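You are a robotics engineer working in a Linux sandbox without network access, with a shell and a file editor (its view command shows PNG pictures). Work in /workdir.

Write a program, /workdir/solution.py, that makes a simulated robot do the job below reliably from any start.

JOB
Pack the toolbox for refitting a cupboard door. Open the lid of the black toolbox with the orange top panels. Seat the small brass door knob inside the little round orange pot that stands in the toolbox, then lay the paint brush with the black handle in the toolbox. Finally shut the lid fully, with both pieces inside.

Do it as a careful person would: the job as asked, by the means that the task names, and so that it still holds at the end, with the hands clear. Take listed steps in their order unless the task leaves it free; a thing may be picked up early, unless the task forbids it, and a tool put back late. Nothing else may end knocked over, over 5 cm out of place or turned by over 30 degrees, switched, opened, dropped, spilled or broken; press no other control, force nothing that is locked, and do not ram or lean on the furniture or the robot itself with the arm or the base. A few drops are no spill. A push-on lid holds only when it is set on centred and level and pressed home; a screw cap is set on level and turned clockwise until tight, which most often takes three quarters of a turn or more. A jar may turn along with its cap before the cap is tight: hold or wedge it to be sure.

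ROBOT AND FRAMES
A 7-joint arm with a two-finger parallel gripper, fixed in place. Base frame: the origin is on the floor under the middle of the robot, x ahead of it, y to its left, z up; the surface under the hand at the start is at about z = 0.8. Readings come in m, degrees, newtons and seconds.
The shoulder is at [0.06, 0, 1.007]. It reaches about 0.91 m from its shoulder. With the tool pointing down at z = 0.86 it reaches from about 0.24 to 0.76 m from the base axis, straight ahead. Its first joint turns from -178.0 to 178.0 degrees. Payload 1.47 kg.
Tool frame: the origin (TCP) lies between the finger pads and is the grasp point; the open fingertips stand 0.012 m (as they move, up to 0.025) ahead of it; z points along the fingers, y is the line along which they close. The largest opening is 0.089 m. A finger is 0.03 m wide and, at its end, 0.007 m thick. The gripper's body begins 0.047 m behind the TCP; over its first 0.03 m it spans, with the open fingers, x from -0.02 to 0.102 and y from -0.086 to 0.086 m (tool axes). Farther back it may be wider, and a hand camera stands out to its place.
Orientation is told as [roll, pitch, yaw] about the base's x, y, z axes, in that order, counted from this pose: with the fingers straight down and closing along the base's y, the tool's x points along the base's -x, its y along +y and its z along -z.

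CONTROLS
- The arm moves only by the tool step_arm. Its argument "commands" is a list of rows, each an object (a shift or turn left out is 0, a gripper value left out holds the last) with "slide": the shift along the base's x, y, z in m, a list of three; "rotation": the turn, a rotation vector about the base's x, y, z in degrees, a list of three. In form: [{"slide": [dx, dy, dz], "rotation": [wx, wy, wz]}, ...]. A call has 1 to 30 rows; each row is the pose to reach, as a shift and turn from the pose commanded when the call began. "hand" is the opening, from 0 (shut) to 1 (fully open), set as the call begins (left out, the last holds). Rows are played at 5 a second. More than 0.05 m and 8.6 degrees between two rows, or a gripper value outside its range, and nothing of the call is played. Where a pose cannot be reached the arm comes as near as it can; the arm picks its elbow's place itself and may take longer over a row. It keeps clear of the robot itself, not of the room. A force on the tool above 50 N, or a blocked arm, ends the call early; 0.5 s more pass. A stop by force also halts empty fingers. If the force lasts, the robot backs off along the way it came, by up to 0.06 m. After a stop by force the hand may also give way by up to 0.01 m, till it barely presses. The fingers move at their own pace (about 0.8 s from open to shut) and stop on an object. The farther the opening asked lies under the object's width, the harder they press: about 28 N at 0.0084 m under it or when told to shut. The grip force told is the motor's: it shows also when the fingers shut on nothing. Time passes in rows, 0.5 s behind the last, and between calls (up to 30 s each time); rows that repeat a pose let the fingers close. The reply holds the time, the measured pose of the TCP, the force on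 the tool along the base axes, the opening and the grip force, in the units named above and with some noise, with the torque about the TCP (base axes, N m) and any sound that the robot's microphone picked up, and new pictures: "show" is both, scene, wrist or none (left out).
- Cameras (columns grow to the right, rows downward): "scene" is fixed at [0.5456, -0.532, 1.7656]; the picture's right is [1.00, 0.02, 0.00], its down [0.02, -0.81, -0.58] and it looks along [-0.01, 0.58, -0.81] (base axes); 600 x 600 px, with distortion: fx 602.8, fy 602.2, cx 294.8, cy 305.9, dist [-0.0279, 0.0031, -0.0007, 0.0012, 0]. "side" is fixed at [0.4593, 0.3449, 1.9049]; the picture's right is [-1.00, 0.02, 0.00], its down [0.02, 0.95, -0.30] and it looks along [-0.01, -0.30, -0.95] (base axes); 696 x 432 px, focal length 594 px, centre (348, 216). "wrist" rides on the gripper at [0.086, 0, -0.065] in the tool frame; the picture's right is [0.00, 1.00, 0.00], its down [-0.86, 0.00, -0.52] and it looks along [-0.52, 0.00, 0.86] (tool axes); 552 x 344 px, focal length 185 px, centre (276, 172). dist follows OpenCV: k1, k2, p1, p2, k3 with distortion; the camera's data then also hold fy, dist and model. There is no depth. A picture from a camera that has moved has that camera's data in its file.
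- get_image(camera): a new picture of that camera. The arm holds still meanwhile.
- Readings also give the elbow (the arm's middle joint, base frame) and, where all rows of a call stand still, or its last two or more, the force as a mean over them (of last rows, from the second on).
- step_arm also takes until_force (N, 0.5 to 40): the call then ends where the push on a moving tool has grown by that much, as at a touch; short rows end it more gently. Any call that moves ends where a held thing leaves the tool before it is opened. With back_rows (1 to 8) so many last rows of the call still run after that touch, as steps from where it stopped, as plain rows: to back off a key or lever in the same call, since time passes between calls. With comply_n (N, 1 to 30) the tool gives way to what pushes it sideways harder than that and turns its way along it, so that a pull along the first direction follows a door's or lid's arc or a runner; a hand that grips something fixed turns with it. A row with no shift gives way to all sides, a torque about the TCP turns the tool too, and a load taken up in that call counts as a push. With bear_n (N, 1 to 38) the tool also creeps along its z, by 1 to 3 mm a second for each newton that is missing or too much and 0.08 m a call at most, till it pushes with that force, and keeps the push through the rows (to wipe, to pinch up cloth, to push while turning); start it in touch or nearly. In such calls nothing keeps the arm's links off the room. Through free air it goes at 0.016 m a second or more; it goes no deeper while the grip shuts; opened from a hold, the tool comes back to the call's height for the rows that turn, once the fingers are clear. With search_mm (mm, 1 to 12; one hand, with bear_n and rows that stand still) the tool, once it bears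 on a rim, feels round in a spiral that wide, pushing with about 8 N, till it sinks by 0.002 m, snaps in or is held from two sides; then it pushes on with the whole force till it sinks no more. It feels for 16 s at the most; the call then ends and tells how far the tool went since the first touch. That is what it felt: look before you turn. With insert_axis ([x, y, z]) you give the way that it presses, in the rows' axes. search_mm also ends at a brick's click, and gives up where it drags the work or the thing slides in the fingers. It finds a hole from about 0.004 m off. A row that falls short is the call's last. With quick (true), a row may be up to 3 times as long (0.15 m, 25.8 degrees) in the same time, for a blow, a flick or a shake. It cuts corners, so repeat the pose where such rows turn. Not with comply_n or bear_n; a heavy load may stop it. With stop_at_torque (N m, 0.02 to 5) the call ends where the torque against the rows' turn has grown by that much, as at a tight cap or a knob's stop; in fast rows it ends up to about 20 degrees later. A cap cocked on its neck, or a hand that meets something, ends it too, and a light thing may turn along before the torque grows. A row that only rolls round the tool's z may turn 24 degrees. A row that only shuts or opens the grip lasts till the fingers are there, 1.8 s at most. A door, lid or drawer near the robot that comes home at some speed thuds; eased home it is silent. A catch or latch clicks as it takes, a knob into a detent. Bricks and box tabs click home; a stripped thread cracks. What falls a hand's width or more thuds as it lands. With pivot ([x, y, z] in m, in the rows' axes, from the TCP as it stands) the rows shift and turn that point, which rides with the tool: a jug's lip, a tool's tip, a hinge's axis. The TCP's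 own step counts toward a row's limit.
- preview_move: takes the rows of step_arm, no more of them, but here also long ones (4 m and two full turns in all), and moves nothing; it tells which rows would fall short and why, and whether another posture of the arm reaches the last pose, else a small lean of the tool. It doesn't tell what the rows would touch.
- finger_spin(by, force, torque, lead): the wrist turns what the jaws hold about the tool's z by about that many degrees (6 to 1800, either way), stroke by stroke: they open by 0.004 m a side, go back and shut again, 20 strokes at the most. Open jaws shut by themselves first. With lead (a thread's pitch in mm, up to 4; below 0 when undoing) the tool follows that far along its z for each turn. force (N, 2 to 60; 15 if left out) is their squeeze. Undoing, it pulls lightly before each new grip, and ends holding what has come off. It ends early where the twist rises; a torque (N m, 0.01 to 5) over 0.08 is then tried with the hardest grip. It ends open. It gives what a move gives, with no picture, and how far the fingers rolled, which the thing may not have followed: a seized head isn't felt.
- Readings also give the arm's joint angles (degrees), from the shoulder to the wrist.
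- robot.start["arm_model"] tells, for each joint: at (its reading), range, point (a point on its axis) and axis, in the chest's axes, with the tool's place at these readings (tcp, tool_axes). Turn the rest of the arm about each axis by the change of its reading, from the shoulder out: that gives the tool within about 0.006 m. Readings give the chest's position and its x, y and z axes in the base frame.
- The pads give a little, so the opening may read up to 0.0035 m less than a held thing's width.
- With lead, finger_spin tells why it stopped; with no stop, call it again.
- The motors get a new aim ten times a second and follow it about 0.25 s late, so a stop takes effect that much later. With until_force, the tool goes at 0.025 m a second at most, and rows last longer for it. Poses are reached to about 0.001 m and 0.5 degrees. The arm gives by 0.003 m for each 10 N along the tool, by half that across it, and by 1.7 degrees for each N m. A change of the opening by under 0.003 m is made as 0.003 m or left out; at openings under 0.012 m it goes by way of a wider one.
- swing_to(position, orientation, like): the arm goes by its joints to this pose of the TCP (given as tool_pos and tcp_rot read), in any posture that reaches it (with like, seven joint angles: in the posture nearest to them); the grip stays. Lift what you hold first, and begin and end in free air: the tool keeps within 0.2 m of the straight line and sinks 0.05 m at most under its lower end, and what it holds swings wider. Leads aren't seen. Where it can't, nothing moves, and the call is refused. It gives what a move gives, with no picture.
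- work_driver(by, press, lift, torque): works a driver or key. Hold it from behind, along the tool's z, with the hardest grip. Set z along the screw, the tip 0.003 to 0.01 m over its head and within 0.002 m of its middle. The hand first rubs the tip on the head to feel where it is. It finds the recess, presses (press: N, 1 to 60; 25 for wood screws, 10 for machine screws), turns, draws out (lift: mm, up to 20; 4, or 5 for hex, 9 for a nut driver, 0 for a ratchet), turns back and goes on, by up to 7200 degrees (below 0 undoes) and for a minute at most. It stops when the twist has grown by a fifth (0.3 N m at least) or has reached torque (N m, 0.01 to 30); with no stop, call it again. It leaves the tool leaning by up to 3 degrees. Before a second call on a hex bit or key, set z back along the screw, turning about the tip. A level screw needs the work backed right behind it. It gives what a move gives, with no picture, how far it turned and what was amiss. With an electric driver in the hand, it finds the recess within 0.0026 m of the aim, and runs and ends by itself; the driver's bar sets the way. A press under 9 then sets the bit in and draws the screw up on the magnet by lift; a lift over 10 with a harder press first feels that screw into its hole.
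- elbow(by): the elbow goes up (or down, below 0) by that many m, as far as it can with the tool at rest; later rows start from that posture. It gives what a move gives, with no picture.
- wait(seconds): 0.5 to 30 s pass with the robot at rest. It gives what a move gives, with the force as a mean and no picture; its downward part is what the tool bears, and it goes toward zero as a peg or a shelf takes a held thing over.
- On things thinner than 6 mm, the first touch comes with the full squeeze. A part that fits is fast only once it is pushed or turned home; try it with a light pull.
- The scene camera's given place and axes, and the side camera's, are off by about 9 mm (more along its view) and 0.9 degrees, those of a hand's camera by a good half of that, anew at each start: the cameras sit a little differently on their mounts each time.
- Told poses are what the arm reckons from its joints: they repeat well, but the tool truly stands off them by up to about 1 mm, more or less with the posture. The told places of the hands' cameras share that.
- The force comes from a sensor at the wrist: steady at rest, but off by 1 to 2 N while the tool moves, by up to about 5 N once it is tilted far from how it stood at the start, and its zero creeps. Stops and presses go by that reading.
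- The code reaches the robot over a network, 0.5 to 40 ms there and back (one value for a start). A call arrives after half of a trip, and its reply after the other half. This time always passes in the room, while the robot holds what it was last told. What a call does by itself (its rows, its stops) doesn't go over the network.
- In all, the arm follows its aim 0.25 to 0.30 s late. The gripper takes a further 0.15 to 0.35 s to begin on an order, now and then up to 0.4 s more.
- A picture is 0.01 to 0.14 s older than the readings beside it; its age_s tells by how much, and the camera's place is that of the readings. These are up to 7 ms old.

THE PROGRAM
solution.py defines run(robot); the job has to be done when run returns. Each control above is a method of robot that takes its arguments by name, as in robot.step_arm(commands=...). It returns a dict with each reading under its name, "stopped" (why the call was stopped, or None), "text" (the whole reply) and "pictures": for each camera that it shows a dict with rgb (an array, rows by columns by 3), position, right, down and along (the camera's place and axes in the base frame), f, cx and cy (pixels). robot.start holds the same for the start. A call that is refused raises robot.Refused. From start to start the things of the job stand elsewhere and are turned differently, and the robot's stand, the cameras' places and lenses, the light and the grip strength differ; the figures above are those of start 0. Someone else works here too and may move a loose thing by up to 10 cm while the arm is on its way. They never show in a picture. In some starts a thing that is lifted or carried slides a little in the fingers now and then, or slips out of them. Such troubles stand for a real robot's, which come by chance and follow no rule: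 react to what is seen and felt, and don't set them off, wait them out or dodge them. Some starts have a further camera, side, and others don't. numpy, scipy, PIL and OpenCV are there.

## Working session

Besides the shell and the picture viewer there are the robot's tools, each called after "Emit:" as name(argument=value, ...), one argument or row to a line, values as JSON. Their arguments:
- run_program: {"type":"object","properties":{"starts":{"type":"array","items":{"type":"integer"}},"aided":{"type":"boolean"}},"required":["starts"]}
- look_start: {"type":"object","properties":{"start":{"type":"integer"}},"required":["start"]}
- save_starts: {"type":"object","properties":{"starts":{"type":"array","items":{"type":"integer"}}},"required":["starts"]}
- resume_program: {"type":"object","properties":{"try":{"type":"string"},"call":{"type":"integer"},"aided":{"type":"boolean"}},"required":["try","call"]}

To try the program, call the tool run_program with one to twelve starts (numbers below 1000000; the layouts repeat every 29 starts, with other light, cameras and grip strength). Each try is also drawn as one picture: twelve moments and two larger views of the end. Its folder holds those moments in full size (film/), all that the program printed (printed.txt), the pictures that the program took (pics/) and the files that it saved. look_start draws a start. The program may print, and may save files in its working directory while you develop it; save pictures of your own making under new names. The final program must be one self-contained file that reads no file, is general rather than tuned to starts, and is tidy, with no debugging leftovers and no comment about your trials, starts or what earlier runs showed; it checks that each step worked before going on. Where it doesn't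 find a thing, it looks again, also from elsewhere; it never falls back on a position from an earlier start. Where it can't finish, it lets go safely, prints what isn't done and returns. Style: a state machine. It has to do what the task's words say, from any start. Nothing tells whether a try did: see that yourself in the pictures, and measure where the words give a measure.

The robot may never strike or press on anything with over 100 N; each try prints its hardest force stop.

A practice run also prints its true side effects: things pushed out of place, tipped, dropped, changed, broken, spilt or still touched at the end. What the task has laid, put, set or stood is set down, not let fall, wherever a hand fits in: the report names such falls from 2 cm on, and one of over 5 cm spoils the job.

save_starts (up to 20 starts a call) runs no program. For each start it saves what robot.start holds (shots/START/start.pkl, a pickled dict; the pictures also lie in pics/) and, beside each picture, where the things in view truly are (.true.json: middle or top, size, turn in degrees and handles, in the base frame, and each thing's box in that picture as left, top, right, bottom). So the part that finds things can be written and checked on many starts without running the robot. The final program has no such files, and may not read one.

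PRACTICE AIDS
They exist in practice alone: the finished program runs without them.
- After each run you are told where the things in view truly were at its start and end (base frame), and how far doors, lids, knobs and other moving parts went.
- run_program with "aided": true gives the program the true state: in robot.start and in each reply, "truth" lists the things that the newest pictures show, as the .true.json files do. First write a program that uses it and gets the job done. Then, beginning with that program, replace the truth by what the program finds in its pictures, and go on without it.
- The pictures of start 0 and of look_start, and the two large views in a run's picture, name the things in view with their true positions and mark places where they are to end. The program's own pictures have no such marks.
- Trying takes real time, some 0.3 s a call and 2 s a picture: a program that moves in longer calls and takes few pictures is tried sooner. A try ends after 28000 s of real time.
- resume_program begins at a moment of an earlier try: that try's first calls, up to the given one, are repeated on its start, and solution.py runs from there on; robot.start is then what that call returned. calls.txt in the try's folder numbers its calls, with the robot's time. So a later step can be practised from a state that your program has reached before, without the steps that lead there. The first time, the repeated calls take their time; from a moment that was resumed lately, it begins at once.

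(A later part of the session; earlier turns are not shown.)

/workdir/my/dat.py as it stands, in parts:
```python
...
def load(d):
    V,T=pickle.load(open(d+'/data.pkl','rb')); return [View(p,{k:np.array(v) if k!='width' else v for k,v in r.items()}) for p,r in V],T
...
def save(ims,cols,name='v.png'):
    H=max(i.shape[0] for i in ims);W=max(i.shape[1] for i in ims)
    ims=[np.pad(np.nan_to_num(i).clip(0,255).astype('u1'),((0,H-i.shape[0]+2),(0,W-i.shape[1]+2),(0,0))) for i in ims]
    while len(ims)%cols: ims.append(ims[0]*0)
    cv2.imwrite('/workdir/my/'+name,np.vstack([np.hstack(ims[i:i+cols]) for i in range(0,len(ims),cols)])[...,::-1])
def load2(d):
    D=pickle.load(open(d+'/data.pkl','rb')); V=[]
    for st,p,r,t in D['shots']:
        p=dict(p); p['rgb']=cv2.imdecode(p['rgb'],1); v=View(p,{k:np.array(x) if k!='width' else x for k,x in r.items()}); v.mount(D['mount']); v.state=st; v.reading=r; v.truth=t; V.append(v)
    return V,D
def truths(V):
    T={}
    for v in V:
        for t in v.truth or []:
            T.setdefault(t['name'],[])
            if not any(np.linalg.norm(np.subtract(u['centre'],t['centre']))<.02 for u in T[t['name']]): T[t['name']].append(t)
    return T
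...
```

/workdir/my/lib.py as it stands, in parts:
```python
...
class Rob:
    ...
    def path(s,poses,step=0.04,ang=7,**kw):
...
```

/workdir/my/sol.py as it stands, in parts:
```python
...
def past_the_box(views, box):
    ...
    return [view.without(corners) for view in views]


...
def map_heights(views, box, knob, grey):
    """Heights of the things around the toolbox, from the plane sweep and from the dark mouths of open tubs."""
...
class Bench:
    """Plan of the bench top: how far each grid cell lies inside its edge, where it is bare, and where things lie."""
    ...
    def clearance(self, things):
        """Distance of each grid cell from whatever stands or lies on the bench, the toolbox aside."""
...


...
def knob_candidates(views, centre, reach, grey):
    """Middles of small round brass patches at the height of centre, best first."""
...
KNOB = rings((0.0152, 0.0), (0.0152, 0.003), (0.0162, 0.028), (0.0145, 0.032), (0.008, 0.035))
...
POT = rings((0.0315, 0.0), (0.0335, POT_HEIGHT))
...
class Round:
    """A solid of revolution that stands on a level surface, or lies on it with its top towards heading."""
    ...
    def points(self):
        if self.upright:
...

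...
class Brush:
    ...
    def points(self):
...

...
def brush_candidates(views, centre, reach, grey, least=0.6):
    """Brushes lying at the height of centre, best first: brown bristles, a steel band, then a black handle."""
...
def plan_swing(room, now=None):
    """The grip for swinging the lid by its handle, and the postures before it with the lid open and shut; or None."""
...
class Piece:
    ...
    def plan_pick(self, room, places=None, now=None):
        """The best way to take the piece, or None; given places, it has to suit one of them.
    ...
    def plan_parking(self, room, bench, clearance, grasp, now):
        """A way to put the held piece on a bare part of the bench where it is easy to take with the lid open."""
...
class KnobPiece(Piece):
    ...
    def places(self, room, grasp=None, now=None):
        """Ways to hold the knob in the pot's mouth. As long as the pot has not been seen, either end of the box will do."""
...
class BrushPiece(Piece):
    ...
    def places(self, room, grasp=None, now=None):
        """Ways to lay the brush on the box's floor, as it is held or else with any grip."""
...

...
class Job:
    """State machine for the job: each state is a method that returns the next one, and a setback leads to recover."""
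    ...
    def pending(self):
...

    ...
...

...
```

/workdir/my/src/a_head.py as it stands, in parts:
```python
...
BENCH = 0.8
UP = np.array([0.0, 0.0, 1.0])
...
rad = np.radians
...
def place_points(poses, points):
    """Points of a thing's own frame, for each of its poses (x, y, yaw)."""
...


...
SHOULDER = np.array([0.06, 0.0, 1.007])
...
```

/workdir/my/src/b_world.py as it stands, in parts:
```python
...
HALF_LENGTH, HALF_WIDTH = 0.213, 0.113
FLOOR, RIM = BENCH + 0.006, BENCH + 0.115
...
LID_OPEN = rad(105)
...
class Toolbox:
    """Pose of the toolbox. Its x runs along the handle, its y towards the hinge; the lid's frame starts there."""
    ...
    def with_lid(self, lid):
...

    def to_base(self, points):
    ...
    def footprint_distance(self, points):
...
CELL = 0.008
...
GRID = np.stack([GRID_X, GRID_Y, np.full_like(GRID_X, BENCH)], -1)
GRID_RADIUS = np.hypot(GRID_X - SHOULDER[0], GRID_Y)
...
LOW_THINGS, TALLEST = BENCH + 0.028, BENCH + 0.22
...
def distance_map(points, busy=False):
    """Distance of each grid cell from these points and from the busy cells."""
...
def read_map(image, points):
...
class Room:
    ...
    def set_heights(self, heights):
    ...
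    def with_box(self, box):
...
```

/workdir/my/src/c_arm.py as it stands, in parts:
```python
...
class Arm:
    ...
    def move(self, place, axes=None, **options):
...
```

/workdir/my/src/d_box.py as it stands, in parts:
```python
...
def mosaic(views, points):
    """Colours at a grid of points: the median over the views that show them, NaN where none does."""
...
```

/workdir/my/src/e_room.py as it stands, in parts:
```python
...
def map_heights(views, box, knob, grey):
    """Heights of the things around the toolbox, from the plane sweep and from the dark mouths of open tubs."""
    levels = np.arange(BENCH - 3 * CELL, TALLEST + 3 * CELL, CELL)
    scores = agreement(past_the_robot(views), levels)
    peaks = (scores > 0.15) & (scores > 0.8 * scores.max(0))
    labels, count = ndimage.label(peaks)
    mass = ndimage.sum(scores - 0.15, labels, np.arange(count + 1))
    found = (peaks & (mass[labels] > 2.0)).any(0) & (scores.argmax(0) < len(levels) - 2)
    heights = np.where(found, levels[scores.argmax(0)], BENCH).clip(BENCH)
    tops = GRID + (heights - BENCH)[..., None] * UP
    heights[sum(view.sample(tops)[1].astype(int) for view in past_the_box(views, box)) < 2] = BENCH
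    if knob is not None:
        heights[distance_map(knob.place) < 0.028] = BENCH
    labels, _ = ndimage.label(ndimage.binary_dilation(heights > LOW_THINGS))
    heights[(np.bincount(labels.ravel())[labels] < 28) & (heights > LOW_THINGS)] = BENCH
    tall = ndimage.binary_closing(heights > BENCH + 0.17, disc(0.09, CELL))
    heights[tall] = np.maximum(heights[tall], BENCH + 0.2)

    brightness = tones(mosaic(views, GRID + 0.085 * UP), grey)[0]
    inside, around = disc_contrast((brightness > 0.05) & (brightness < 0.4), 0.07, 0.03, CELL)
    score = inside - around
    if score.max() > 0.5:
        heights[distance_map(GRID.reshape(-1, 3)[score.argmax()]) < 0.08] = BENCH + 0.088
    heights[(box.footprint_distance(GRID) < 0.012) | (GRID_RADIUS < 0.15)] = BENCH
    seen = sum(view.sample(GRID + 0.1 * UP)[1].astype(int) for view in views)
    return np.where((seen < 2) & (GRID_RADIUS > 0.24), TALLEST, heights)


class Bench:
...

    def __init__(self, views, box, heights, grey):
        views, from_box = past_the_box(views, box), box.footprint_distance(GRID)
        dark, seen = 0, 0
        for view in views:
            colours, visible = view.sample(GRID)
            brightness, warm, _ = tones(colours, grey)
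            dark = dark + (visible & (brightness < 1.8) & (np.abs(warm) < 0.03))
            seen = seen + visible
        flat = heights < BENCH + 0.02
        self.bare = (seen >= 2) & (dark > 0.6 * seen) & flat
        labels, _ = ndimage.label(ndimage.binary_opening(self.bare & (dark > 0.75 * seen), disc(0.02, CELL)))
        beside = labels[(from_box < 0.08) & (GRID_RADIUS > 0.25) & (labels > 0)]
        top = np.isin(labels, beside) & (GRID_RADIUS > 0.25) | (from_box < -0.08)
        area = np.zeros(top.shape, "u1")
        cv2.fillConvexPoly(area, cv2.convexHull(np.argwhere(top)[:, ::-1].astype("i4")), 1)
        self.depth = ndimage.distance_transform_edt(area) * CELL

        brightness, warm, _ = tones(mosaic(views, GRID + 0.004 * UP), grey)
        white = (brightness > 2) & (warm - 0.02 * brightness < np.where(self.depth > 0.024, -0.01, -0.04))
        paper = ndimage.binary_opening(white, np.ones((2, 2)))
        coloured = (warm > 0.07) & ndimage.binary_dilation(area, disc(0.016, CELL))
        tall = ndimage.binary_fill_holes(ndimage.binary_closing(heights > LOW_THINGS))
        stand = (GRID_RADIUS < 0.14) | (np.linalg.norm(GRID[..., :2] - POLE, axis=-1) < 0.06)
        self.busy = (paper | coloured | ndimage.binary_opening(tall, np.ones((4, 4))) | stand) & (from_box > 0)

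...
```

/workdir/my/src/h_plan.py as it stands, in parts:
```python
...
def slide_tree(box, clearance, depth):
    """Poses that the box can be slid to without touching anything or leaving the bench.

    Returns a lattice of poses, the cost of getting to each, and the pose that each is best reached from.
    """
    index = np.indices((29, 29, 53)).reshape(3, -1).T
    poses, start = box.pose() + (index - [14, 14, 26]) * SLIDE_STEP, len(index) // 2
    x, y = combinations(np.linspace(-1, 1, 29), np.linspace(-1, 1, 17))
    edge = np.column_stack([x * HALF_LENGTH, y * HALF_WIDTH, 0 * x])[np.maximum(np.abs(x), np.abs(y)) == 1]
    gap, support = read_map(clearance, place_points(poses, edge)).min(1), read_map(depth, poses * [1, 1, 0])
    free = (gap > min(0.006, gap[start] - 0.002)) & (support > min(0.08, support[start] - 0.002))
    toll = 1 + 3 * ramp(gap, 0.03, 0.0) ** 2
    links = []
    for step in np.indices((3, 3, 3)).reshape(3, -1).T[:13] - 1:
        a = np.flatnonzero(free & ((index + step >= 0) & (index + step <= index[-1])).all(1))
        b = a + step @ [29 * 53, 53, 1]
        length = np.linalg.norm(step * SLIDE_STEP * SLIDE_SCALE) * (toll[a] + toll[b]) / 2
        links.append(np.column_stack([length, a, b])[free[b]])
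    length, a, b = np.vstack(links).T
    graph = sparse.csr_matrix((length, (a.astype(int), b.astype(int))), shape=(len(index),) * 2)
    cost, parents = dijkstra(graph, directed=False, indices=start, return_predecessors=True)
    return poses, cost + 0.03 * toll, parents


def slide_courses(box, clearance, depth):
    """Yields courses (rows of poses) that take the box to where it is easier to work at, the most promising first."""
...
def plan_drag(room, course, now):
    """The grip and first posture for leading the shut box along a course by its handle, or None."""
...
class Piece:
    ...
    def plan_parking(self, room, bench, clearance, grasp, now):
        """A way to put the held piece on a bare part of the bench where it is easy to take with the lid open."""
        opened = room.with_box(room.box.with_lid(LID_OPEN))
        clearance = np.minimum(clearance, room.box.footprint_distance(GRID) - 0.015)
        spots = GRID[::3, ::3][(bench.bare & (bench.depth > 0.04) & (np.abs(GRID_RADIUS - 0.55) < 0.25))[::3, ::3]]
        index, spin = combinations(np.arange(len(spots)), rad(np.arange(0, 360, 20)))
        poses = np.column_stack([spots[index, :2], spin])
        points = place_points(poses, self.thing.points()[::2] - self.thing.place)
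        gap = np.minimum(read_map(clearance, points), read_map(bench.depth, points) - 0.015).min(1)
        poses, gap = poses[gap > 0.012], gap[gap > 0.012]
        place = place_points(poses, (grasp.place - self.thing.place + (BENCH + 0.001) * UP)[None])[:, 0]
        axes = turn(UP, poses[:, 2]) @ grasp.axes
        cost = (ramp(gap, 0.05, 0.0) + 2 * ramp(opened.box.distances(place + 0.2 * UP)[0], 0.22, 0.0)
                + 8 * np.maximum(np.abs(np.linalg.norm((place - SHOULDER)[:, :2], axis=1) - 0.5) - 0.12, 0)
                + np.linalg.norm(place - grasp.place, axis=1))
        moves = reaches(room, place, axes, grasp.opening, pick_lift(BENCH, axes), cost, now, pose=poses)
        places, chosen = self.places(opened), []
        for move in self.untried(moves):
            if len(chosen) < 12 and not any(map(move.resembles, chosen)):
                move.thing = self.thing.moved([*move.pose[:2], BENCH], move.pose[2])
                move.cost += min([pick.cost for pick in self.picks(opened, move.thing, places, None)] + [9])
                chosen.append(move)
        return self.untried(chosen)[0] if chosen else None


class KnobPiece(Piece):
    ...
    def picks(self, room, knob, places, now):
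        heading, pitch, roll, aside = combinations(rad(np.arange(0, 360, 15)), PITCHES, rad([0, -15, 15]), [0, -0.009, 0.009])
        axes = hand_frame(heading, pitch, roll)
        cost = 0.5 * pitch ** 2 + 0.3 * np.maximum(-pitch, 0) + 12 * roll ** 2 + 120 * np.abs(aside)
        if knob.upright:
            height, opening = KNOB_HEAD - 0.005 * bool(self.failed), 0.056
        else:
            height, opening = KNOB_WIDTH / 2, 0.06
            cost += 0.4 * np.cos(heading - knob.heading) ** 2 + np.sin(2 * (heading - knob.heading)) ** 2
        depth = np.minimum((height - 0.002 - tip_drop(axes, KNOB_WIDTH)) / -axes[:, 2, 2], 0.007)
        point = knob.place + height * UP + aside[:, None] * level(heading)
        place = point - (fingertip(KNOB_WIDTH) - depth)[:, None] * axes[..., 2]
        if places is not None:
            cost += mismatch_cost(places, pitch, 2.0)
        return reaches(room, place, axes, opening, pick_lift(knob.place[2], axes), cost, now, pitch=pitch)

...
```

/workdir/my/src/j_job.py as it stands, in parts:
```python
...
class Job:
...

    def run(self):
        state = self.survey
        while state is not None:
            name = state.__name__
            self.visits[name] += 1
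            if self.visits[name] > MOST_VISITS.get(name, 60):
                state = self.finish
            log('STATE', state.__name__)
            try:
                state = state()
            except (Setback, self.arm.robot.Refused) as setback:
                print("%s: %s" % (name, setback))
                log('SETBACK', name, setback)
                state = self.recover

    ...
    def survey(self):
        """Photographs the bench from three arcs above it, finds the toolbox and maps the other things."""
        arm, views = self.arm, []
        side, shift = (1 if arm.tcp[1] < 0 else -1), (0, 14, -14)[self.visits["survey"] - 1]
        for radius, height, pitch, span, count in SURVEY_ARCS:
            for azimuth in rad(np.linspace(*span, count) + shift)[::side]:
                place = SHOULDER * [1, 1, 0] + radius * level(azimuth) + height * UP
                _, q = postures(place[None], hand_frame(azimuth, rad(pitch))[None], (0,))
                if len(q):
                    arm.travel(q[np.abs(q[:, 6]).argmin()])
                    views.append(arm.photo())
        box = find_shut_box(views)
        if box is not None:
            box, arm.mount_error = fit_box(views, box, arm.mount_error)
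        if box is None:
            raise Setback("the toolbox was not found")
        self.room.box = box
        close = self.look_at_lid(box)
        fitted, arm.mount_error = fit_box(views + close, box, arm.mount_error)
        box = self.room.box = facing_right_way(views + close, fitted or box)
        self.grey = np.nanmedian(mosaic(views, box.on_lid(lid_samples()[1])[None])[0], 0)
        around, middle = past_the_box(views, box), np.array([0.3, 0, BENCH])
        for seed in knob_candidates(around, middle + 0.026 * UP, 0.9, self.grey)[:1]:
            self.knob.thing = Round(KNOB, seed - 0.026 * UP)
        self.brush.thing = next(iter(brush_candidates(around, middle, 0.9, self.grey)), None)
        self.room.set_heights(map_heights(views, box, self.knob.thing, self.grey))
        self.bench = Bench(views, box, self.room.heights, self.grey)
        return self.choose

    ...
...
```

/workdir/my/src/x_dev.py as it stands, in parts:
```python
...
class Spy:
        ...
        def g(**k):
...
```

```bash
            log('located', box and (box.pose() - self.box.pose(), np.degrees(box.lid)))
            if box is not None:
                ajar, self.room.box = not lid and box.lid > rad(2), box.with_lid(lid)
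                if not lid:
                    self.room.box = facing_right_way(views, self.box, 2.0)
                return self.open_lid if ajar else self.choose
        raise Setback("the toolbox does not show where it was")

    def inspect(self):
        """Looks into the open toolbox: where the pot and the other things lie, and which pieces are in."""
        box, room = self.box, self.room
        views = [self.arm.look(box.to_base([x, -0.01, FLOOR]), 0.3) for x in (-0.09, 0.09)]
        pot = find_pot(views, box, self.grey)
        if pot is None:
            views += [self.arm.look(box.to_base([x, -0.01, FLOOR]), 0.26, [90, -90], box.axes) for x in (0.14, -0.14)]
            pot = find_pot(views, box, self.grey)
        if pot is None:
            return self.locate_box
        room.pot = pot.moved(box.to_local(pot.place), -box.yaw)
        self.knob.stowed = knob_share(views, pot, self.grey) > 0.15
        self.brush.stowed = brush_in_box(views, box, self.grey) is not None
        room.contents = find_contents(views, box, pot, self.grey)
        log('pot', room.pot.place, pot.upright, 'share', knob_share(views, pot, self.grey), 'brush', self.brush.stowed)
        self.inspected = True
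        return self.choose

    def search(self, piece):
        """Looks for a piece where it was last known, then ever farther off. Returns the view that shows it, or None."""
        near = piece.near if piece.thing is None else piece.thing.place
        spots = GRID[::24, ::24][((distance_map(near, self.bench.depth > 0) < 0.3) & (np.abs(GRID_RADIUS - 0.6) < 0.35))[::24, ::24]]
        spots = spots[np.argsort(np.linalg.norm(spots - near, axis=1))]
        for spot in [near, *spots[:24]]:
            for _ in range(2):
                try:
                    view = self.arm.look(spot + 0.02 * UP, 0.28)
                except Setback:
                    break
                piece.thing = piece.find(view, spot, 0.2, self.box, self.grey)
                log('search', piece.name, spot, piece.thing and (piece.thing.place, getattr(piece.thing, 'heading', None)))
                if piece.thing is None:
                    break
                if np.linalg.norm(piece.thing.place - spot) < 0.07:
                    return view
                spot = piece.thing.place
        piece.thing, piece.abandoned = None, True
        print("%s was not found" % piece.name)
        return None

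    # ------------------------------------------------------------ making room to work

    def workable(self, box):
        """Whether, with the box standing so, the lid can be swung and the pieces can be taken and put in."""
        shut, opened = (self.room.with_box(box.with_lid(lid)) for lid in (0.0, LID_OPEN))
        return plan_swing(shut) is not None and all(piece.places(opened) and piece.plan_pick(shut) for piece in self.pending())

    def clearance(self):
        lying = [piece for piece in (self.knob, self.brush) if piece.thing and not piece.stowed]
        return self.bench.clearance([piece.thing for piece in lying if not (self.grasp and piece is self.piece)])

    def prepare(self):
        """With the lid shut: decides whether the box or a piece has to be shifted before the lid is opened."""
        for piece in self.pending():
            if piece.thing is None:
                self.search(piece)
            elif self.visits["prepare"] > 9 or not piece.plan_pick(self.room.with_box(Toolbox(9.0, 9.0, 0.0))):
                piece.abandoned = True
                print("%s is out of reach" % piece.name)
        if not self.pending():
            return self.choose
        if not self.workable(self.box):
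            for course in slide_courses(self.box, self.clearance(), self.bench.depth):
                if self.workable(Toolbox(*course[-1])) and plan_drag(self.room, course, self.arm.q):
                    self.slide = course
                    return self.slide_box
        opened = self.room.with_box(self.box.with_lid(LID_OPEN))
        for self.piece in self.pending():
            direct = self.piece.plan_pick(opened, self.piece.places(opened))
            log('direct', self.piece.name, direct and direct.cost)
            if direct is None and self.piece.parkings < 3 or direct and direct.cost > 4 and not self.piece.parkings:
                return self.fetch
        return self.open_lid

    def slide_box(self):
        self.trails.append([self.box.pose()])
        self.drag(self.slide, self.trails[-1])
        return self.locate_box

    def return_box(self):
        """Slides the box back the way it came."""
        trail = np.array(self.trails[-1])
        trail[:, 2] += self.box.yaw + wrap(trail[-1, 2] - self.box.yaw) - trail[-1, 2]
        distances = np.linalg.norm((trail - self.box.pose()) * SLIDE_SCALE, axis=1)
        if distances[0] < 0.02:
            self.trails.pop()
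            return self.choose
        self.drag(np.vstack([self.box.pose(), trail[:max(distances.argmin(), 1)][::-1]]), [])
        return self.locate_box

    def drag(self, course, trail):
        """Leads the shut box along a course by its handle, and notes the poses reached in the trail.

        The box lags behind a turning hand; the handle then pries the fingers apart, which tells by how much.
        """
        arm, plan = self.arm, plan_drag(self.room, course, self.arm.q)
        if plan is None:
            raise Setback("the arm cannot lead the toolbox there")
        grip, posture = plan
        log('drag', len(course), course[0], course[-1], np.degrees(grip))
        self.take_handle(grip, posture)
        snug, lead, start_axes = arm.set_opening(0), 0.0, tool_axes(arm.reading)
        yaw = course[0, 2]
        try:
            for pose in course[1:]:
                for _ in range(4):
                    lead = lead if (pose[2] - yaw) * lead > 0 and abs(pose[2] - yaw) > rad(1) else 0.0
                    self.room.box = Toolbox(*pose)
                    place, axes = handle_pose(self.box, grip)
                    if not arm.move(place, turn(UP, lead) @ axes, until_force=18):
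                        raise Setback("the toolbox does not slide freely")
                    lag = np.arcsin(np.clip((arm.opening - snug) / 0.03, 0, 0.6)) * np.sign(-arm.reading["ft_torque"][2])
                    yaw = pose[2] + wrap(course[0, 2] + turn_about_up(tool_axes(arm.reading), start_axes) - lag - pose[2])
                    log('   ', np.degrees([pose[2], yaw, lead, lag]), arm.reading["ft_torque"])
                    lead += pose[2] - yaw
                    if abs(lead) > 2 * TWIST:
                        raise Setback("the toolbox does not turn")
                    if abs(pose[2] - yaw) < rad(3):
                        break
                trail.append(pose)
        finally:
            self.room.box = Toolbox(*self.box.pose()[:2], yaw)
            arm.move(arm.place, handle_pose(self.box, grip)[1])
            self.release_handle()

    # ------------------------------------------------------------ the lid

    def back_out(self):
        """Withdraws the hand from close work."""
        way_out, self.way_out = self.way_out, None
        if way_out is not None:
            self.arm.move(way_out, step=0.015 if self.grasp else 0.03)

    def take_handle(self, grip, posture):
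        arm = self.arm
        arm.set_opening(HANDLE_OPENING)
        arm.travel(posture)
        self.way_out = arm.place
        if not lid_in_place(arm.photo(), self.box):
            raise Setback("the handle is not where it was")
        if not arm.move(*handle_pose(self.box, grip), until_force=10):
            raise Setback("the fingers met something short of the handle")
        if abs(arm.set_opening(0.011) - HANDLE_THICKNESS) > 0.004:
            arm.set_opening(HANDLE_OPENING)
            raise Setback("the fingers missed the handle")

    def release_handle(self):
        self.arm.set_opening(HANDLE_OPENING)
        self.way_out = self.arm.place - STAND_OFF * self.arm.axes[:, 2]
        self.back_out()

    def swing_lid(self, goal):
        """Swings the lid by its handle, easing it home; if it is held up on the way, it is taken back."""
        arm, box, plan = self.arm, self.box, plan_swing(self.room, self.arm.q)
        if plan is None:
            raise Setback("the arm cannot swing the lid")
        grip, when_open, when_shut = plan
        log('grip', np.round(grip * [1000, 57.3, 57.3, 57.3, 57.3]))
        self.take_handle(grip, when_shut if goal else when_open)
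        angles = np.linspace(box.lid, goal, 21)
        if not goal:
            angles = np.r_[angles[:-1], rad(np.linspace(4.5, -0.5, 11))]
        poses = [handle_pose(box.with_lid(lid), grip) for lid in angles]
        arrived = arm.follow(poses[1:], until_force=22)
        reached = np.argmin([np.linalg.norm(place - arm.tcp) for place, _ in poses])
        arrived = arrived or abs(angles[reached] - goal) < rad(4)
        if not arrived and arm.opening > HANDLE_THICKNESS - 0.004:
            arm.follow(poses[reached::-1], until_force=22)
        else:
            self.room.box = box.with_lid(LID_OPEN * (angles[reached] > rad(80)))
        self.release_handle()
        self.inspected = False
        if not arrived:
            raise Setback("the lid did not swing freely")

    def open_lid(self):
        self.swing_lid(LID_OPEN)
        return self.choose if lid_in_place(self.arm.photo(), self.box) else self.locate_box

    def shut_lid(self):
        try:
            self.swing_lid(0.0)
        except Setback as setback:
            print("shut_lid: %s" % setback)
            self.back_out()
        return self.locate_box

    # ------------------------------------------------------------ the pieces

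    def fetch(self):
        """Takes the next piece. If the open lid is in the way of that, it is shut again to make room."""
        arm, piece = self.arm, self.piece
        places = piece.places(self.room) if self.box.lid else None
        if self.box.lid and not places:
            return self.shut_lid
        piece.fetches += 1
        piece.abandoned = piece.fetches > 9
        view = None if piece.abandoned else self.search(piece)
        if view is None:
            return self.choose
        move = piece.plan_pick(self.room, places, arm.q)
        if move is None:
            piece.abandoned = piece.thing.place[2] > BENCH
            return self.shut_lid if self.box.lid and not piece.abandoned else self.choose
        arm.travel(move.posture)
        arm.set_opening(move.opening)
        shift = piece.recheck(view, arm.photo(), self.box, self.grey)
        log('pick', piece.name, move.place, 'pitch/roll', np.degrees([move.pitch, np.arcsin(move.axes[2, 1])]), 'cost %.1f' % move.cost, getattr(move, 'grip', ''), shift)
        if shift is None:
            piece.failed.append(move)
            raise Setback("%s is not where it was" % piece.name)
        balls, self.way_out = piece.thing.balls(), move.above
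        move.load = np.column_stack([(balls[:, :3] - move.place) @ move.axes, balls[:, 3]])
        down = arm.move(move.place + shift, move.axes, until_force=6) or arm.tcp[2] < move.place[2] + 0.004
        if not down or not piece.widths[0] < arm.set_opening(0) < piece.widths[1]:
            arm.set_opening(move.opening)
            piece.failed.append(move)
            raise Setback("the fingers did not get hold of %s" % piece.name)
        self.grasp, arm.load = move, move.load
        self.back_out()
        self.check_hold()
        return self.choose

    def check_hold(self):
        if self.arm.opening < self.piece.widths[0] / 2:
            raise Setback("%s slipped out of the fingers" % self.piece.name)

    def set_down(self, move):
        """Lowers the held piece, feeling for a touch, and lets go if it has got as low as it should."""
        arm, piece = self.arm, self.piece
        self.way_out = move.above
        if arm.move(move.place + 0.035 * UP, move.axes, until_force=8):
            arm.move(move.place - 0.003 * UP, step=0.003, until_force=4)
        self.check_hold()
        log('short of place', arm.tcp - move.place)
        if arm.tcp[2] > move.place[2] + piece.slack:
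            piece.failed.append(move)
            raise Setback("%s met something on its way down" % piece.name)
        arm.set_opening(arm.opening + 0.006)
        self.grasp = arm.load = None
        self.back_out()

    def stow(self):
        """Seats the knob in the pot, or lays the brush on the floor of the box."""
        arm, piece, box = self.arm, self.piece, self.box
        moves = piece.untried(piece.places(self.room, self.grasp, arm.q))
        if not moves:
            return self.park
        arm.travel(moves[0].posture)
        self.check_hold()
        pot = find_pot([arm.photo()], box, self.grey)
        shift = np.zeros(3) if pot is None else pot.place - box.to_base(self.room.pot.place)
        log('stow', piece.name, getattr(moves[0], 'bed', ''), np.degrees([moves[0].pitch, np.arcsin(moves[0].axes[2, 1])]), 'pot shift', pot and shift)
        if piece is self.knob and np.linalg.norm(shift) > 0.008 and pot.upright:
            self.room.pot.place = self.room.pot.place + 0.7 * shift @ box.axes
            return self.stow
        self.set_down(moves[0])
        piece.near, piece.thing, self.inspected = moves[0].place * [1, 1, 0] + FLOOR * UP, None, False
        return self.choose

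    def park(self):
        """Puts the held piece down where it will be easier to take."""
        piece = self.piece
        move = piece.plan_parking(self.room, self.bench, self.clearance(), self.grasp, self.arm.q) or self.grasp
        log('park', piece.name, move.place, move.cost)
        self.arm.travel(move.posture)
        self.check_hold()
        self.set_down(move)
        piece.thing, piece.parkings = getattr(move, "thing", piece.thing), piece.parkings + 1
        return self.choose


def run(robot):
    Job(robot).run()
EOF
python - <<'EOF'
def sub(f,a,b):
    f='/workdir/my/src/'+f; s=open(f).read(); assert a in s,(f,a); open(f,'w').write(s.replace(a,b,1))
sub('d_box.py','def facing_right_way(views, box):','def facing_right_way(views, box, odds=1.0):')
sub('d_box.py','return options[int(np.argmax(relief))], max(relief) / (min(relief) + 1e-6)','return options[int(relief[1] > odds * relief[0])]')
sub('a_head.py','def hand_frame(','''def turn_about_up(target, source):
    m = target @ source.T
    return np.arctan2(m[1, 0] - m[0, 1], m[0, 0] + m[1, 1])


def hand_frame(''')
sub('x_dev.py',"box=None if j.box is None else j.box.pose(),","box=None if j.box is None else j.box.pose(),home=HOME[0] if HOME else None,heights=j.room.heights,")
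sub('x_dev.py',"    if a[0]=='STATE': NOW[0]=a[1]","    if a[0]=='STATE':\n        NOW[0]=a[1]\n        if a[1]=='choose':\n            if not HOME: HOME.append(J[0].box.pose())\n            return")
sub('x_dev.py',"LOG=[];","HOME=[]; J=[]; LOG=[];")
sub('x_dev.py',"spy=Spy(robot); J=[]","spy=Spy(robot); J.clear(); HOME.clear(); SHOTS.clear()")
EOF
./mk.sh; grep -n "lid_axes(\|on_lid(.*,.*lid\|distances(" src/[b-f]*.py | head -20
```

```text
src/b_world.py:33:    def lid_axes(self):
src/b_world.py:37:        return self.to_base(HINGE) + apply(self.lid_axes(), points)
src/b_world.py:43:    def distances(self, points):
src/b_world.py:136:            body, handle = box.distances(centres)
src/c_arm.py:164:        cost += 3 * ((self.room.box.distances(target + rays)[0] < 0.02) & (rays @ surface[:, 2] > 0.05)).any(0)
src/d_box.py:96:    facing = unit(view.place - points) @ box.lid_axes()[:, 2] > 0.45
```

```bash
cd /workdir/my; rm -f /tmp/bench*.pkl; cat > lay.py <<'EOF'
from dat import *
import os,sol
sol.log=lambda *a:None
def contents(box):
    A=np.array
    return Round(POT,[.125,-.004,FLOOR]),[(A([.125,-.004,.806]),A([.125,-.004,.9]),.034,.85),(A([-.166,0,.822]),A([-.078,0,.822]),.0165,RIM),(A([-.12,0,.822]),A([.028,0,.822]),.004,RIM)]
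DATA={}
for d in sorted(glob.glob('/workdir/runs/01[6-9]_*')): DATA.setdefault(int(d.split('start')[1])%29,d)
def survey(s,d=None):
    f='/tmp/bench%s.pkl'%(s if d is None else d.split('/')[-1])
    if not os.path.exists(f):
        V,D=load2(d or DATA[s]); T=truths(V); views=[v for v in V if v.state=='survey'][:19]; grey=D['grey']
        box=Toolbox(*(D['box'] if D.get('home') is None else D['home']))
        around,middle=past_the_box(views,box),np.array([.3,0,BENCH]); K=knob_candidates(around,middle+.026*UP,.9,grey)
        knob=Round(KNOB,K[0]-.026*UP); B=brush_candidates(around,middle,.9,grey); brush=B[0]
        if T: print(s,'knobs',len(K),(knob.place-T['cupboard knob'][0]['centre'])[:2],'brushes',len(B),min(np.linalg.norm((brush.place-t['centre'])[:2]) for t in T['paint brush']).round(4),flush=True)
        h=map_heights(views,box,knob,grey); pickle.dump((box,knob,brush,h,Bench(views,box,h,grey)),open(f,'wb'))
    return pickle.load(open(f,'rb'))
def job(s,d=None):
    class R: start={'joint angles':[-20,10,0,70,0,60,0],'width':.089,'tool_pos':[.4,0,1.2],'tcp_rot':[0,0,0]}
    J=Job(R); J.room.box,J.knob.thing,J.brush.thing,h,J.bench=survey(s,d); J.room.set_heights(h); return J
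EOF
cat > t28.py <<'EOF'
from lay import *
from multiprocessing import Pool
def one(s):
    J=job(s); t=time.time(); o='%2d '%s; courses=[]; home=J.box
    for _ in range(7):
        J.visits['prepare']+=1; n=J.prepare().__name__
        if n=='slide_box':
            c=J.slide; courses.append(c); o+='slide %d %s; '%(len(c),np.round((c[-1]-c[0])*[1000,1000,57.3])); J.room.box=Toolbox(*c[-1])
        elif n=='fetch':
            p=J.piece; g=p.plan_pick(J.room)
            if g is None: o+='NOPICK '+p.name; break
            J.grasp=g; m=p.plan_parking(J.room,J.bench,J.clearance(),g,J.arm.q); J.grasp=None
            o+='park %s (p%d r%d) %s; '%(p.name,np.degrees(g.pitch),np.degrees(np.arcsin(g.axes[2,1])),m and (np.round(m.thing.place[:2],2),round(m.cost,1))); p.parkings+=1
            if m: p.thing=m.thing
        elif n=='open_lid':
            if plan_swing(J.room) is None: o+='NO SWING'; break
            J.room.pot,J.room.contents=contents(J.box); R=J.room.with_box(J.box.with_lid(LID_OPEN)); c=[]
            for p in J.pending():
                P=p.places(R); m=P and p.plan_pick(R,P); c.append(round(m.cost,1) if m else None)
            o+='open %s; '%c
            if None not in c: break
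        else: o+=n; break
    print(o,'%.0fs'%(time.time()-t),flush=True); pickle.dump((courses,J.knob.thing,J.brush.thing),open('/tmp/plan%d.pkl'%s,'wb'))
if __name__=='__main__':
    with Pool(2) as P: P.map(one,list(map(int,sys.argv[1:])) or range(29),1)
EOF
export OMP_NUM_THREADS=1 OPENBLAS_NUM_THREADS=1; timeout 570 python t28.py 2>&1 | sed 's/np.float64//g' | tail -70
```

```text
0 knobs 2 [0.002 0.001] brushes 1 0.0022
1 knobs 1 [0.002 0.002] brushes 1 0.0014
 1 slide 10 [ 0.  0. 45.]; open [(0.1), (0.9)];  17s
 0 slide 20 [112.   0.  90.]; open [(1.1), (0.5)];  18s
2 knobs 2 [0.003 0.004] brushes 1 0.0
3 knobs 2 [ 0.    -0.005] brushes 1 0.0022
 2 open [(0.9), (0.4)];  13s
 3 open [(0.8), (1.6)];  13s
4 knobs 1 [0.    0.002] brushes 1 0.0028
5 knobs 1 [0.004 0.002] brushes 1 0.0014
 4 open [(0.1), (0.6)];  12s
6 knobs 1 [-0.004  0.002] brushes 2 0.002
 5 slide 10 [ 80. -80.  45.]; open [(0.9), (0.9)];  16s
7 knobs 2 [-0.001 -0.005] brushes 1 0.0028
 6 open [(0.7), (0.6)];  13s
8 knobs 3 [0.002 0.   ] brushes 1 0.0005
 7 open [(1.9), (0.5)];  13s
9 knobs 1 [-0.001  0.   ] brushes 1 0.0014
 8 slide 5 [ 16.   0. -20.]; open [(0.7), (0.4)];  19s
10 knobs 1 [ 0.001 -0.002] brushes 1 0.0014
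 9 open [None, (1.0)]; slide 2 [-16.  16.  -5.]; open [(2.9), (0.8)];  19s
11 knobs 2 [ 0.001 -0.001] brushes 1 0.003
10 open [(0.4), (1.3)];  14s
12 knobs 1 [0.001 0.001] brushes 1 0.0018
12 slide 7 [ 64. -48.  30.]; open [(0.1), (0.9)];  22s
13 knobs 3 [-0.001 -0.001] brushes 1 0.0005
11 park the knob (p54 r0) (array([ 0.65, -0.12]), (0.7)); park the brush (p10 r24) (array([ 0.6 , -0.16]), (1.3)); open [(0.1), (0.5)];  39s
14 knobs 1 [ 0.001 -0.004] brushes 1 0.0022
14 open [(0.7), (1.6)];  12s
15 knobs 1 [-0.004 -0.002] brushes 1 0.003
13 park the knob (p64 r0) (array([ 0.29, -0.31]), (2.1)); open [(0.1), (1.0)];  21s
16 knobs 2 [0.001 0.001] brushes 1 0.0
15 open [(1.9), (0.4)];  14s
17 knobs 1 [-0.001  0.001] brushes 1 0.0
16 open [(0.9), (0.6)];  13s
18 knobs 1 [ 0.001 -0.004] brushes 1 0.001
17 slide 7 [-80. -96.  25.]; open [(1.4), (0.5)];  19s
19 knobs 1 [ 0.    -0.002] brushes 1 0.0054
18 park the brush (p20 r7) (array([ 0.7 , -0.12]), (0.9)); open [(1.2), (0.6)];  32s
20 knobs 2 [ 0.006 -0.002] brushes 1 0.0
19 park the brush (p-10 r-24) (array([ 0.34, -0.52]), (2.5)); open [(0.5), (1.2)];  32s
20 open [(0.7), (0.4)];  14s
21 knobs 1 [0.001 0.003] brushes 1 0.0023
22 knobs 1 [-0.005  0.003] brushes 1 0.0023
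22 open [(1.3), (0.4)];  13s
23 knobs 2 [ 0.    -0.002] brushes 1 0.0061
21 slide 16 [ 48.   0. -75.]; open [(1.2), (0.6)];  17s
24 knobs 1 [0.002 0.002] brushes 1 0.0022
24 slide 8 [  0. -96.  35.]; open [(0.1), (0.9)];  18s
25 knobs 2 [ 0.    -0.003] brushes 1 0.0026
23 slide 11 [-64.   0. -50.]; park the brush (p10 r8) (array([ 0.6 , -0.28]), (1.4)); open [(0.4), (0.5)];  37s
26 knobs 1 [ 0.    -0.001] brushes 1 0.0022
25 open [(0.4), (1.3)];  13s
27 knobs 1 [-0.003  0.001] brushes 1 0.002
26 open [(0.1), (0.8)];  12s
28 knobs 1 [ 0.002 -0.004] brushes 1 0.0022
28 open [(1.1), (1.6)];  13s
27 park the knob (p0 r-14) None; park the knob (p0 r-14) None; park the knob (p0 r-14) None; open [None, (1.4)]; open [None, (1.4)]; open [None, (1.4)]; open [None, (1.4)];  52s
```

```bash
cd /workdir/my; cat > t24.py <<'EOF'
from lay import *
ims=[]
for s in map(int,sys.argv[1:]):
    V,D=load2(DATA[s]); V=[v for v in V if v.state=='survey'][:19]; box,knob,brush,H,B=survey(s); C,k2,b2=pickle.load(open('/tmp/plan%d.pkl'%s,'rb'))
    P=cv2.resize(GRID,None,fx=3,fy=3,interpolation=cv2.INTER_LINEAR)
    im=np.nan_to_num(mosaic(past_the_box(V,box),P)); im=255*(im/255)**.6
    up=lambda m:cv2.resize(m.astype('u1'),None,fx=3,fy=3,interpolation=cv2.INTER_NEAREST)
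    im=np.ascontiguousarray(im.astype('u1'))
    for m,c in ((H>LOW_THINGS,(255,0,0)),(B.busy,(255,255,0)),(B.depth>0,(0,255,0))):
        cv2.drawContours(im,cv2.findContours(up(m),cv2.RETR_LIST,cv2.CHAIN_APPROX_NONE)[0],-1,c,1)
    px=lambda p:(int((p[0]+.5)/CELL*3+1),int((p[1]+1.1)/CELL*3+1))
    cor=np.array([[-1,-1,0],[1,-1,0],[1,1,0],[-1,1,0]])*[HALF_LENGTH,HALF_WIDTH,0]
    for c in C:
        for p in c: cv2.polylines(im,[np.array([px(q) for q in Toolbox(*p).to_base(cor)])],True,(255,0,255) if (p==c[-1]).all() else (90,90,255),1)
    for t in (k2,b2):
        for q in t.points(): cv2.circle(im,px(q),0,(0,255,255),1)
    cv2.line(im,px(box.to_base([-.2,.1,0])),px(box.to_base([.2,.1,0])),(255,255,255),3); cv2.circle(im,px(SHOULDER),8,(255,255,255),2)
    im=im[130:-150,190:][::-1].copy(); cv2.putText(im,str(s),(5,25),0,1,(255,255,255),2); ims.append(im)
save(ims,4)
EOF
python t24.py 0 21 5 17 23 24 27 19
```

```text
(no output)
```

View /workdir/my/v.png

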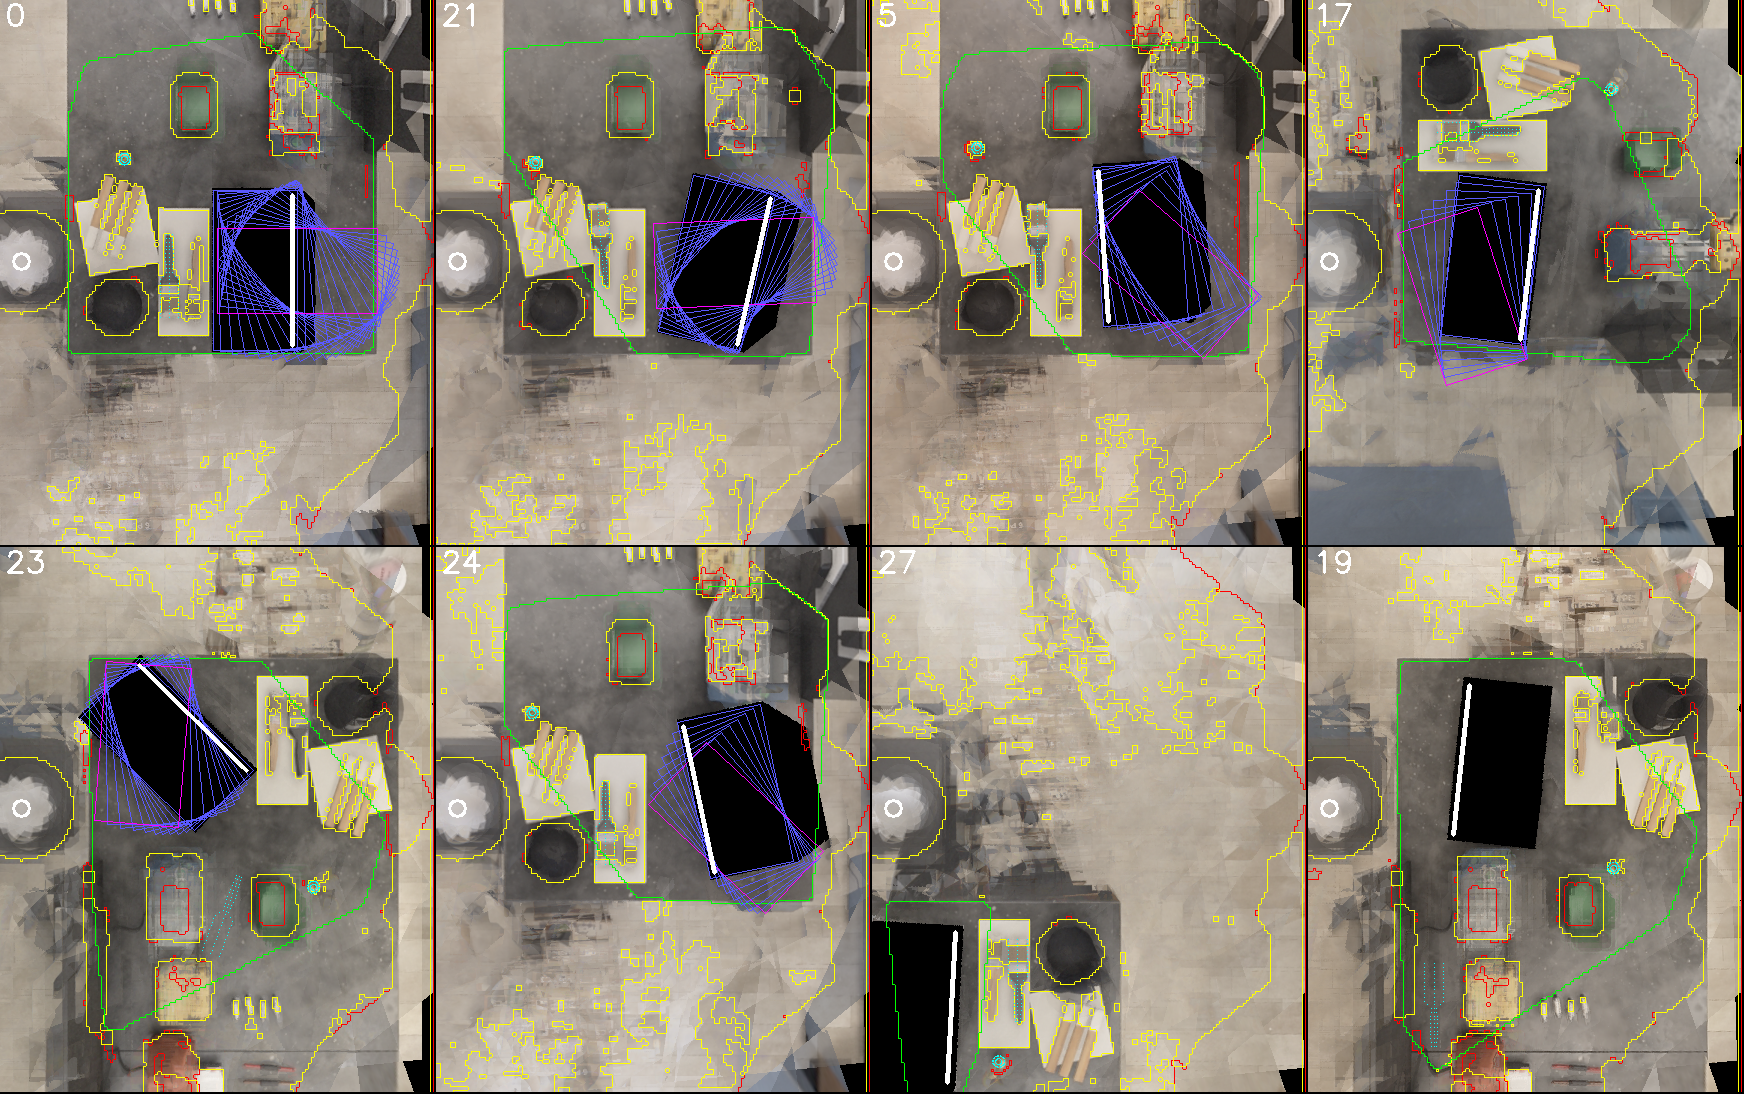

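```bash
cd /workdir/my; cat > ed.py <<'EOF'
def sub(f,a,b):
    f='/workdir/my/src/'+f; s=open(f).read(); assert s.count(a)==1,(f,a,s.count(a)); open(f,'w').write(s.replace(a,b,1))
EOF
python - <<'EOF'
from ed import sub
sub('e_room.py','''    if knob is not None:
        heights[distance_map(knob.place) < 0.028] = BENCH
    labels, _ = ndimage.label(ndimage.binary_dilation(heights > LOW_THINGS))
    heights[(np.bincount(labels.ravel())[labels] < 28) & (heights > LOW_THINGS)] = BENCH
''','''    from_knob = np.ones_like(heights) if knob is None else distance_map(knob.place)
    heights[from_knob < 0.028] = BENCH
    labels, _ = ndimage.label(ndimage.binary_dilation(heights > LOW_THINGS))
    speck = np.bincount(labels.ravel())[labels] < np.where(from_knob < 0.07, 90, 28)
    heights[speck & (heights > LOW_THINGS)] = BENCH
''')
sub('e_room.py','''    def __init__(self, views, box, heights, grey):
        views, from_box = past_the_box(views, box), box.footprint_distance(GRID)
''','''    def __init__(self, views, box, things, heights, grey):
        views, from_box = past_the_box(views, box), box.footprint_distance(GRID)
        from_things = distance_map(np.vstack([box.centre] + [thing.points() for thing in things]))
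''')
sub('e_room.py','''        beside = labels[(from_box < 0.08) & (GRID_RADIUS > 0.25) & (labels > 0)]
        top = np.isin(labels, beside) & (GRID_RADIUS > 0.25) | (from_box < -0.08)
''','''        beside = labels[(np.minimum(from_box, from_things) < 0.08) & (GRID_RADIUS > 0.25) & (labels > 0)]
        top = np.isin(labels, beside) & (GRID_RADIUS > 0.25) | (from_box < -0.08) | (from_things < 0.02)
''')
sub('e_room.py','''        paper = ndimage.binary_opening''','''        self.cords = (brightness < 0.7 * ndimage.median_filter(brightness, 7)) & (from_box > 0.03)
        paper = ndimage.binary_opening''')
sub('h_plan.py','''        clearance = np.minimum(clearance, room.box.footprint_distance(GRID) - 0.015)
''','''        clearance = np.minimum(clearance, distance_map(SHOULDER, bench.cords | (room.box.footprint_distance(GRID) < 0.015)))
''')
sub('h_plan.py','''    gap, support = read_map(clearance, place_points(poses, edge)).min(1), read_map(depth, poses * [1, 1, 0])
''','''    gap = read_map(clearance, place_points(poses, edge)).min(1)
    support = read_map(depth, place_points(poses, np.array([[0, 0, 0], [0, 0.05, 0]]))).min(1)
''')
sub('h_plan.py','PITCHES, rad([0, -15, 15]), [0, -0.009, 0.009])','PITCHES, rad([0, -12, 12, -24, 24]), [0, -0.009, 0.009])')
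sub('j_job.py','''        self.bench = Bench(views, box, self.room.heights, self.grey)''','''        self.bench = Bench(views, box, self.loose(), self.room.heights, self.grey)''')
sub('j_job.py','''    def workable(self, box):
        """Whether, with the box standing so, the lid can be swung and the pieces can be taken and put in."""
        shut, opened = (self.room.with_box(box.with_lid(lid)) for lid in (0.0, LID_OPEN))
        return plan_swing(shut) is not None and all(piece.places(opened) and piece.plan_pick(shut) for piece in self.pending())

    def clearance(self):
        lying = [piece for piece in (self.knob, self.brush) if piece.thing and not piece.stowed]
        return self.bench.clearance([piece.thing for piece in lying if not (self.grasp and piece is self.piece)])
''','''    def difficulty(self, box):
        """Cost of putting the harder piece in with the box standing so; infinite if any step is out of reach."""
        shut, opened = (self.room.with_box(box.with_lid(lid)) for lid in (0.0, LID_OPEN))
        if plan_swing(shut) is None or not all(piece.plan_pick(shut) for piece in self.pending()):
            return np.inf
        return max(min([move.cost for move in piece.places(opened)] + [np.inf]) for piece in self.pending())

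    def better_place(self):
        """A course that slides the box to where the work is easier, if it needs that and there is one."""
        best, least = None, self.difficulty(self.box)
        if least > 2.2:
            for course in slide_courses(self.box, self.bench.clearance(self.loose()), self.bench.depth):
                cost = self.difficulty(Toolbox(*course[-1]))
                if cost < least - 0.3 and plan_drag(self.room, course, self.arm.q):
                    best, least = course, cost
                if least < 1.3:
                    break
        return best
''')
sub('j_job.py','''        if not self.workable(self.box):
            for course in slide_courses(self.box, self.clearance(), self.bench.depth):
                if self.workable(Toolbox(*course[-1])) and plan_drag(self.room, course, self.arm.q):
                    self.slide = course
                    return self.slide_box
''','''        self.slide = self.better_place()
        if self.slide is not None:
            return self.slide_box
''')
sub('j_job.py','''    def run(self):''','''    def loose(self):
        """The pieces that are known to lie about on the bench."""
        return [piece.thing for piece in (self.knob, self.brush)
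                if piece.thing and not piece.stowed and not (self.grasp and piece is self.piece)]

    def run(self):''')
sub('j_job.py','self.bench, self.clearance(), self.grasp','self.bench, self.bench.clearance(self.loose()), self.grasp')
EOF
sed -i 's/Bench(views,box,h,grey)/Bench(views,box,[knob,brush],h,grey)/; s/if T: print/if 0: print/' lay.py; sed -i 's/J.clearance()/J.bench.clearance(J.loose())/' t28.py; sed -i 's/(B.busy,(255,255,0))/(B.cords,(255,128,0)),(B.busy,(255,255,0))/' t24.py; ./mk.sh; rm /tmp/bench*.pkl; export OMP_NUM_THREADS=1 OPENBLAS_NUM_THREADS=1; timeout 570 python t28.py 27 19 18 23 11 13 9 17 8 0 1 2>&1 | sed 's/np.float64//g' | tail -70; python t24.py 27 19 18 23 11 13 9 17
```

```text
19 park the brush (p-10 r-24) (array([ 0.34, -0.5 ]), (2.6)); open [(0.5), (1.3)];  37s
27 park the knob (p10 r0) (array([ 0.29, -0.67]), (12.9)); park the knob (p20 r0) (array([ 0.29, -0.67]), (12.7)); park the knob (p20 r0) (array([ 0.29, -0.67]), (12.7)); open [None, (1.4)]; open [None, (1.4)]; open [None, (1.4)]; open [None, (1.4)];  57s
18 park the brush (p20 r7) (array([ 0.7 , -0.12]), (0.9)); open [(2.8), (0.6)];  33s
23 slide 11 [-64.   0. -50.]; park the brush (p10 r8) (array([ 0.65, -0.07]), (1.5)); open [(0.4), (0.6)];  40s
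11 park the knob (p54 r0) (array([ 0.65, -0.12]), (0.7)); park the brush (p10 r24) (array([ 0.6 , -0.16]), (1.3)); open [(0.1), (0.5)];  47s
13 park the knob (p29 r0) (array([ 0.29, -0.31]), (2.0)); open [(0.1), (1.0)];  25s
17 slide 7 [-80. -96.  25.]; open [(1.4), (0.5)];  21s
 9 open [None, (1.0)]; slide 9 [-32.  48. -40.]; open [(1.0), (0.5)];  45s
 8 slide 5 [ 16.   0. -20.]; open [(0.7), (0.4)];  22s
 0 slide 20 [112.   0.  90.]; open [(1.1), (0.5)];  20s
 1 slide 10 [ 0.  0. 45.]; open [(0.1), (0.9)];  24s
```

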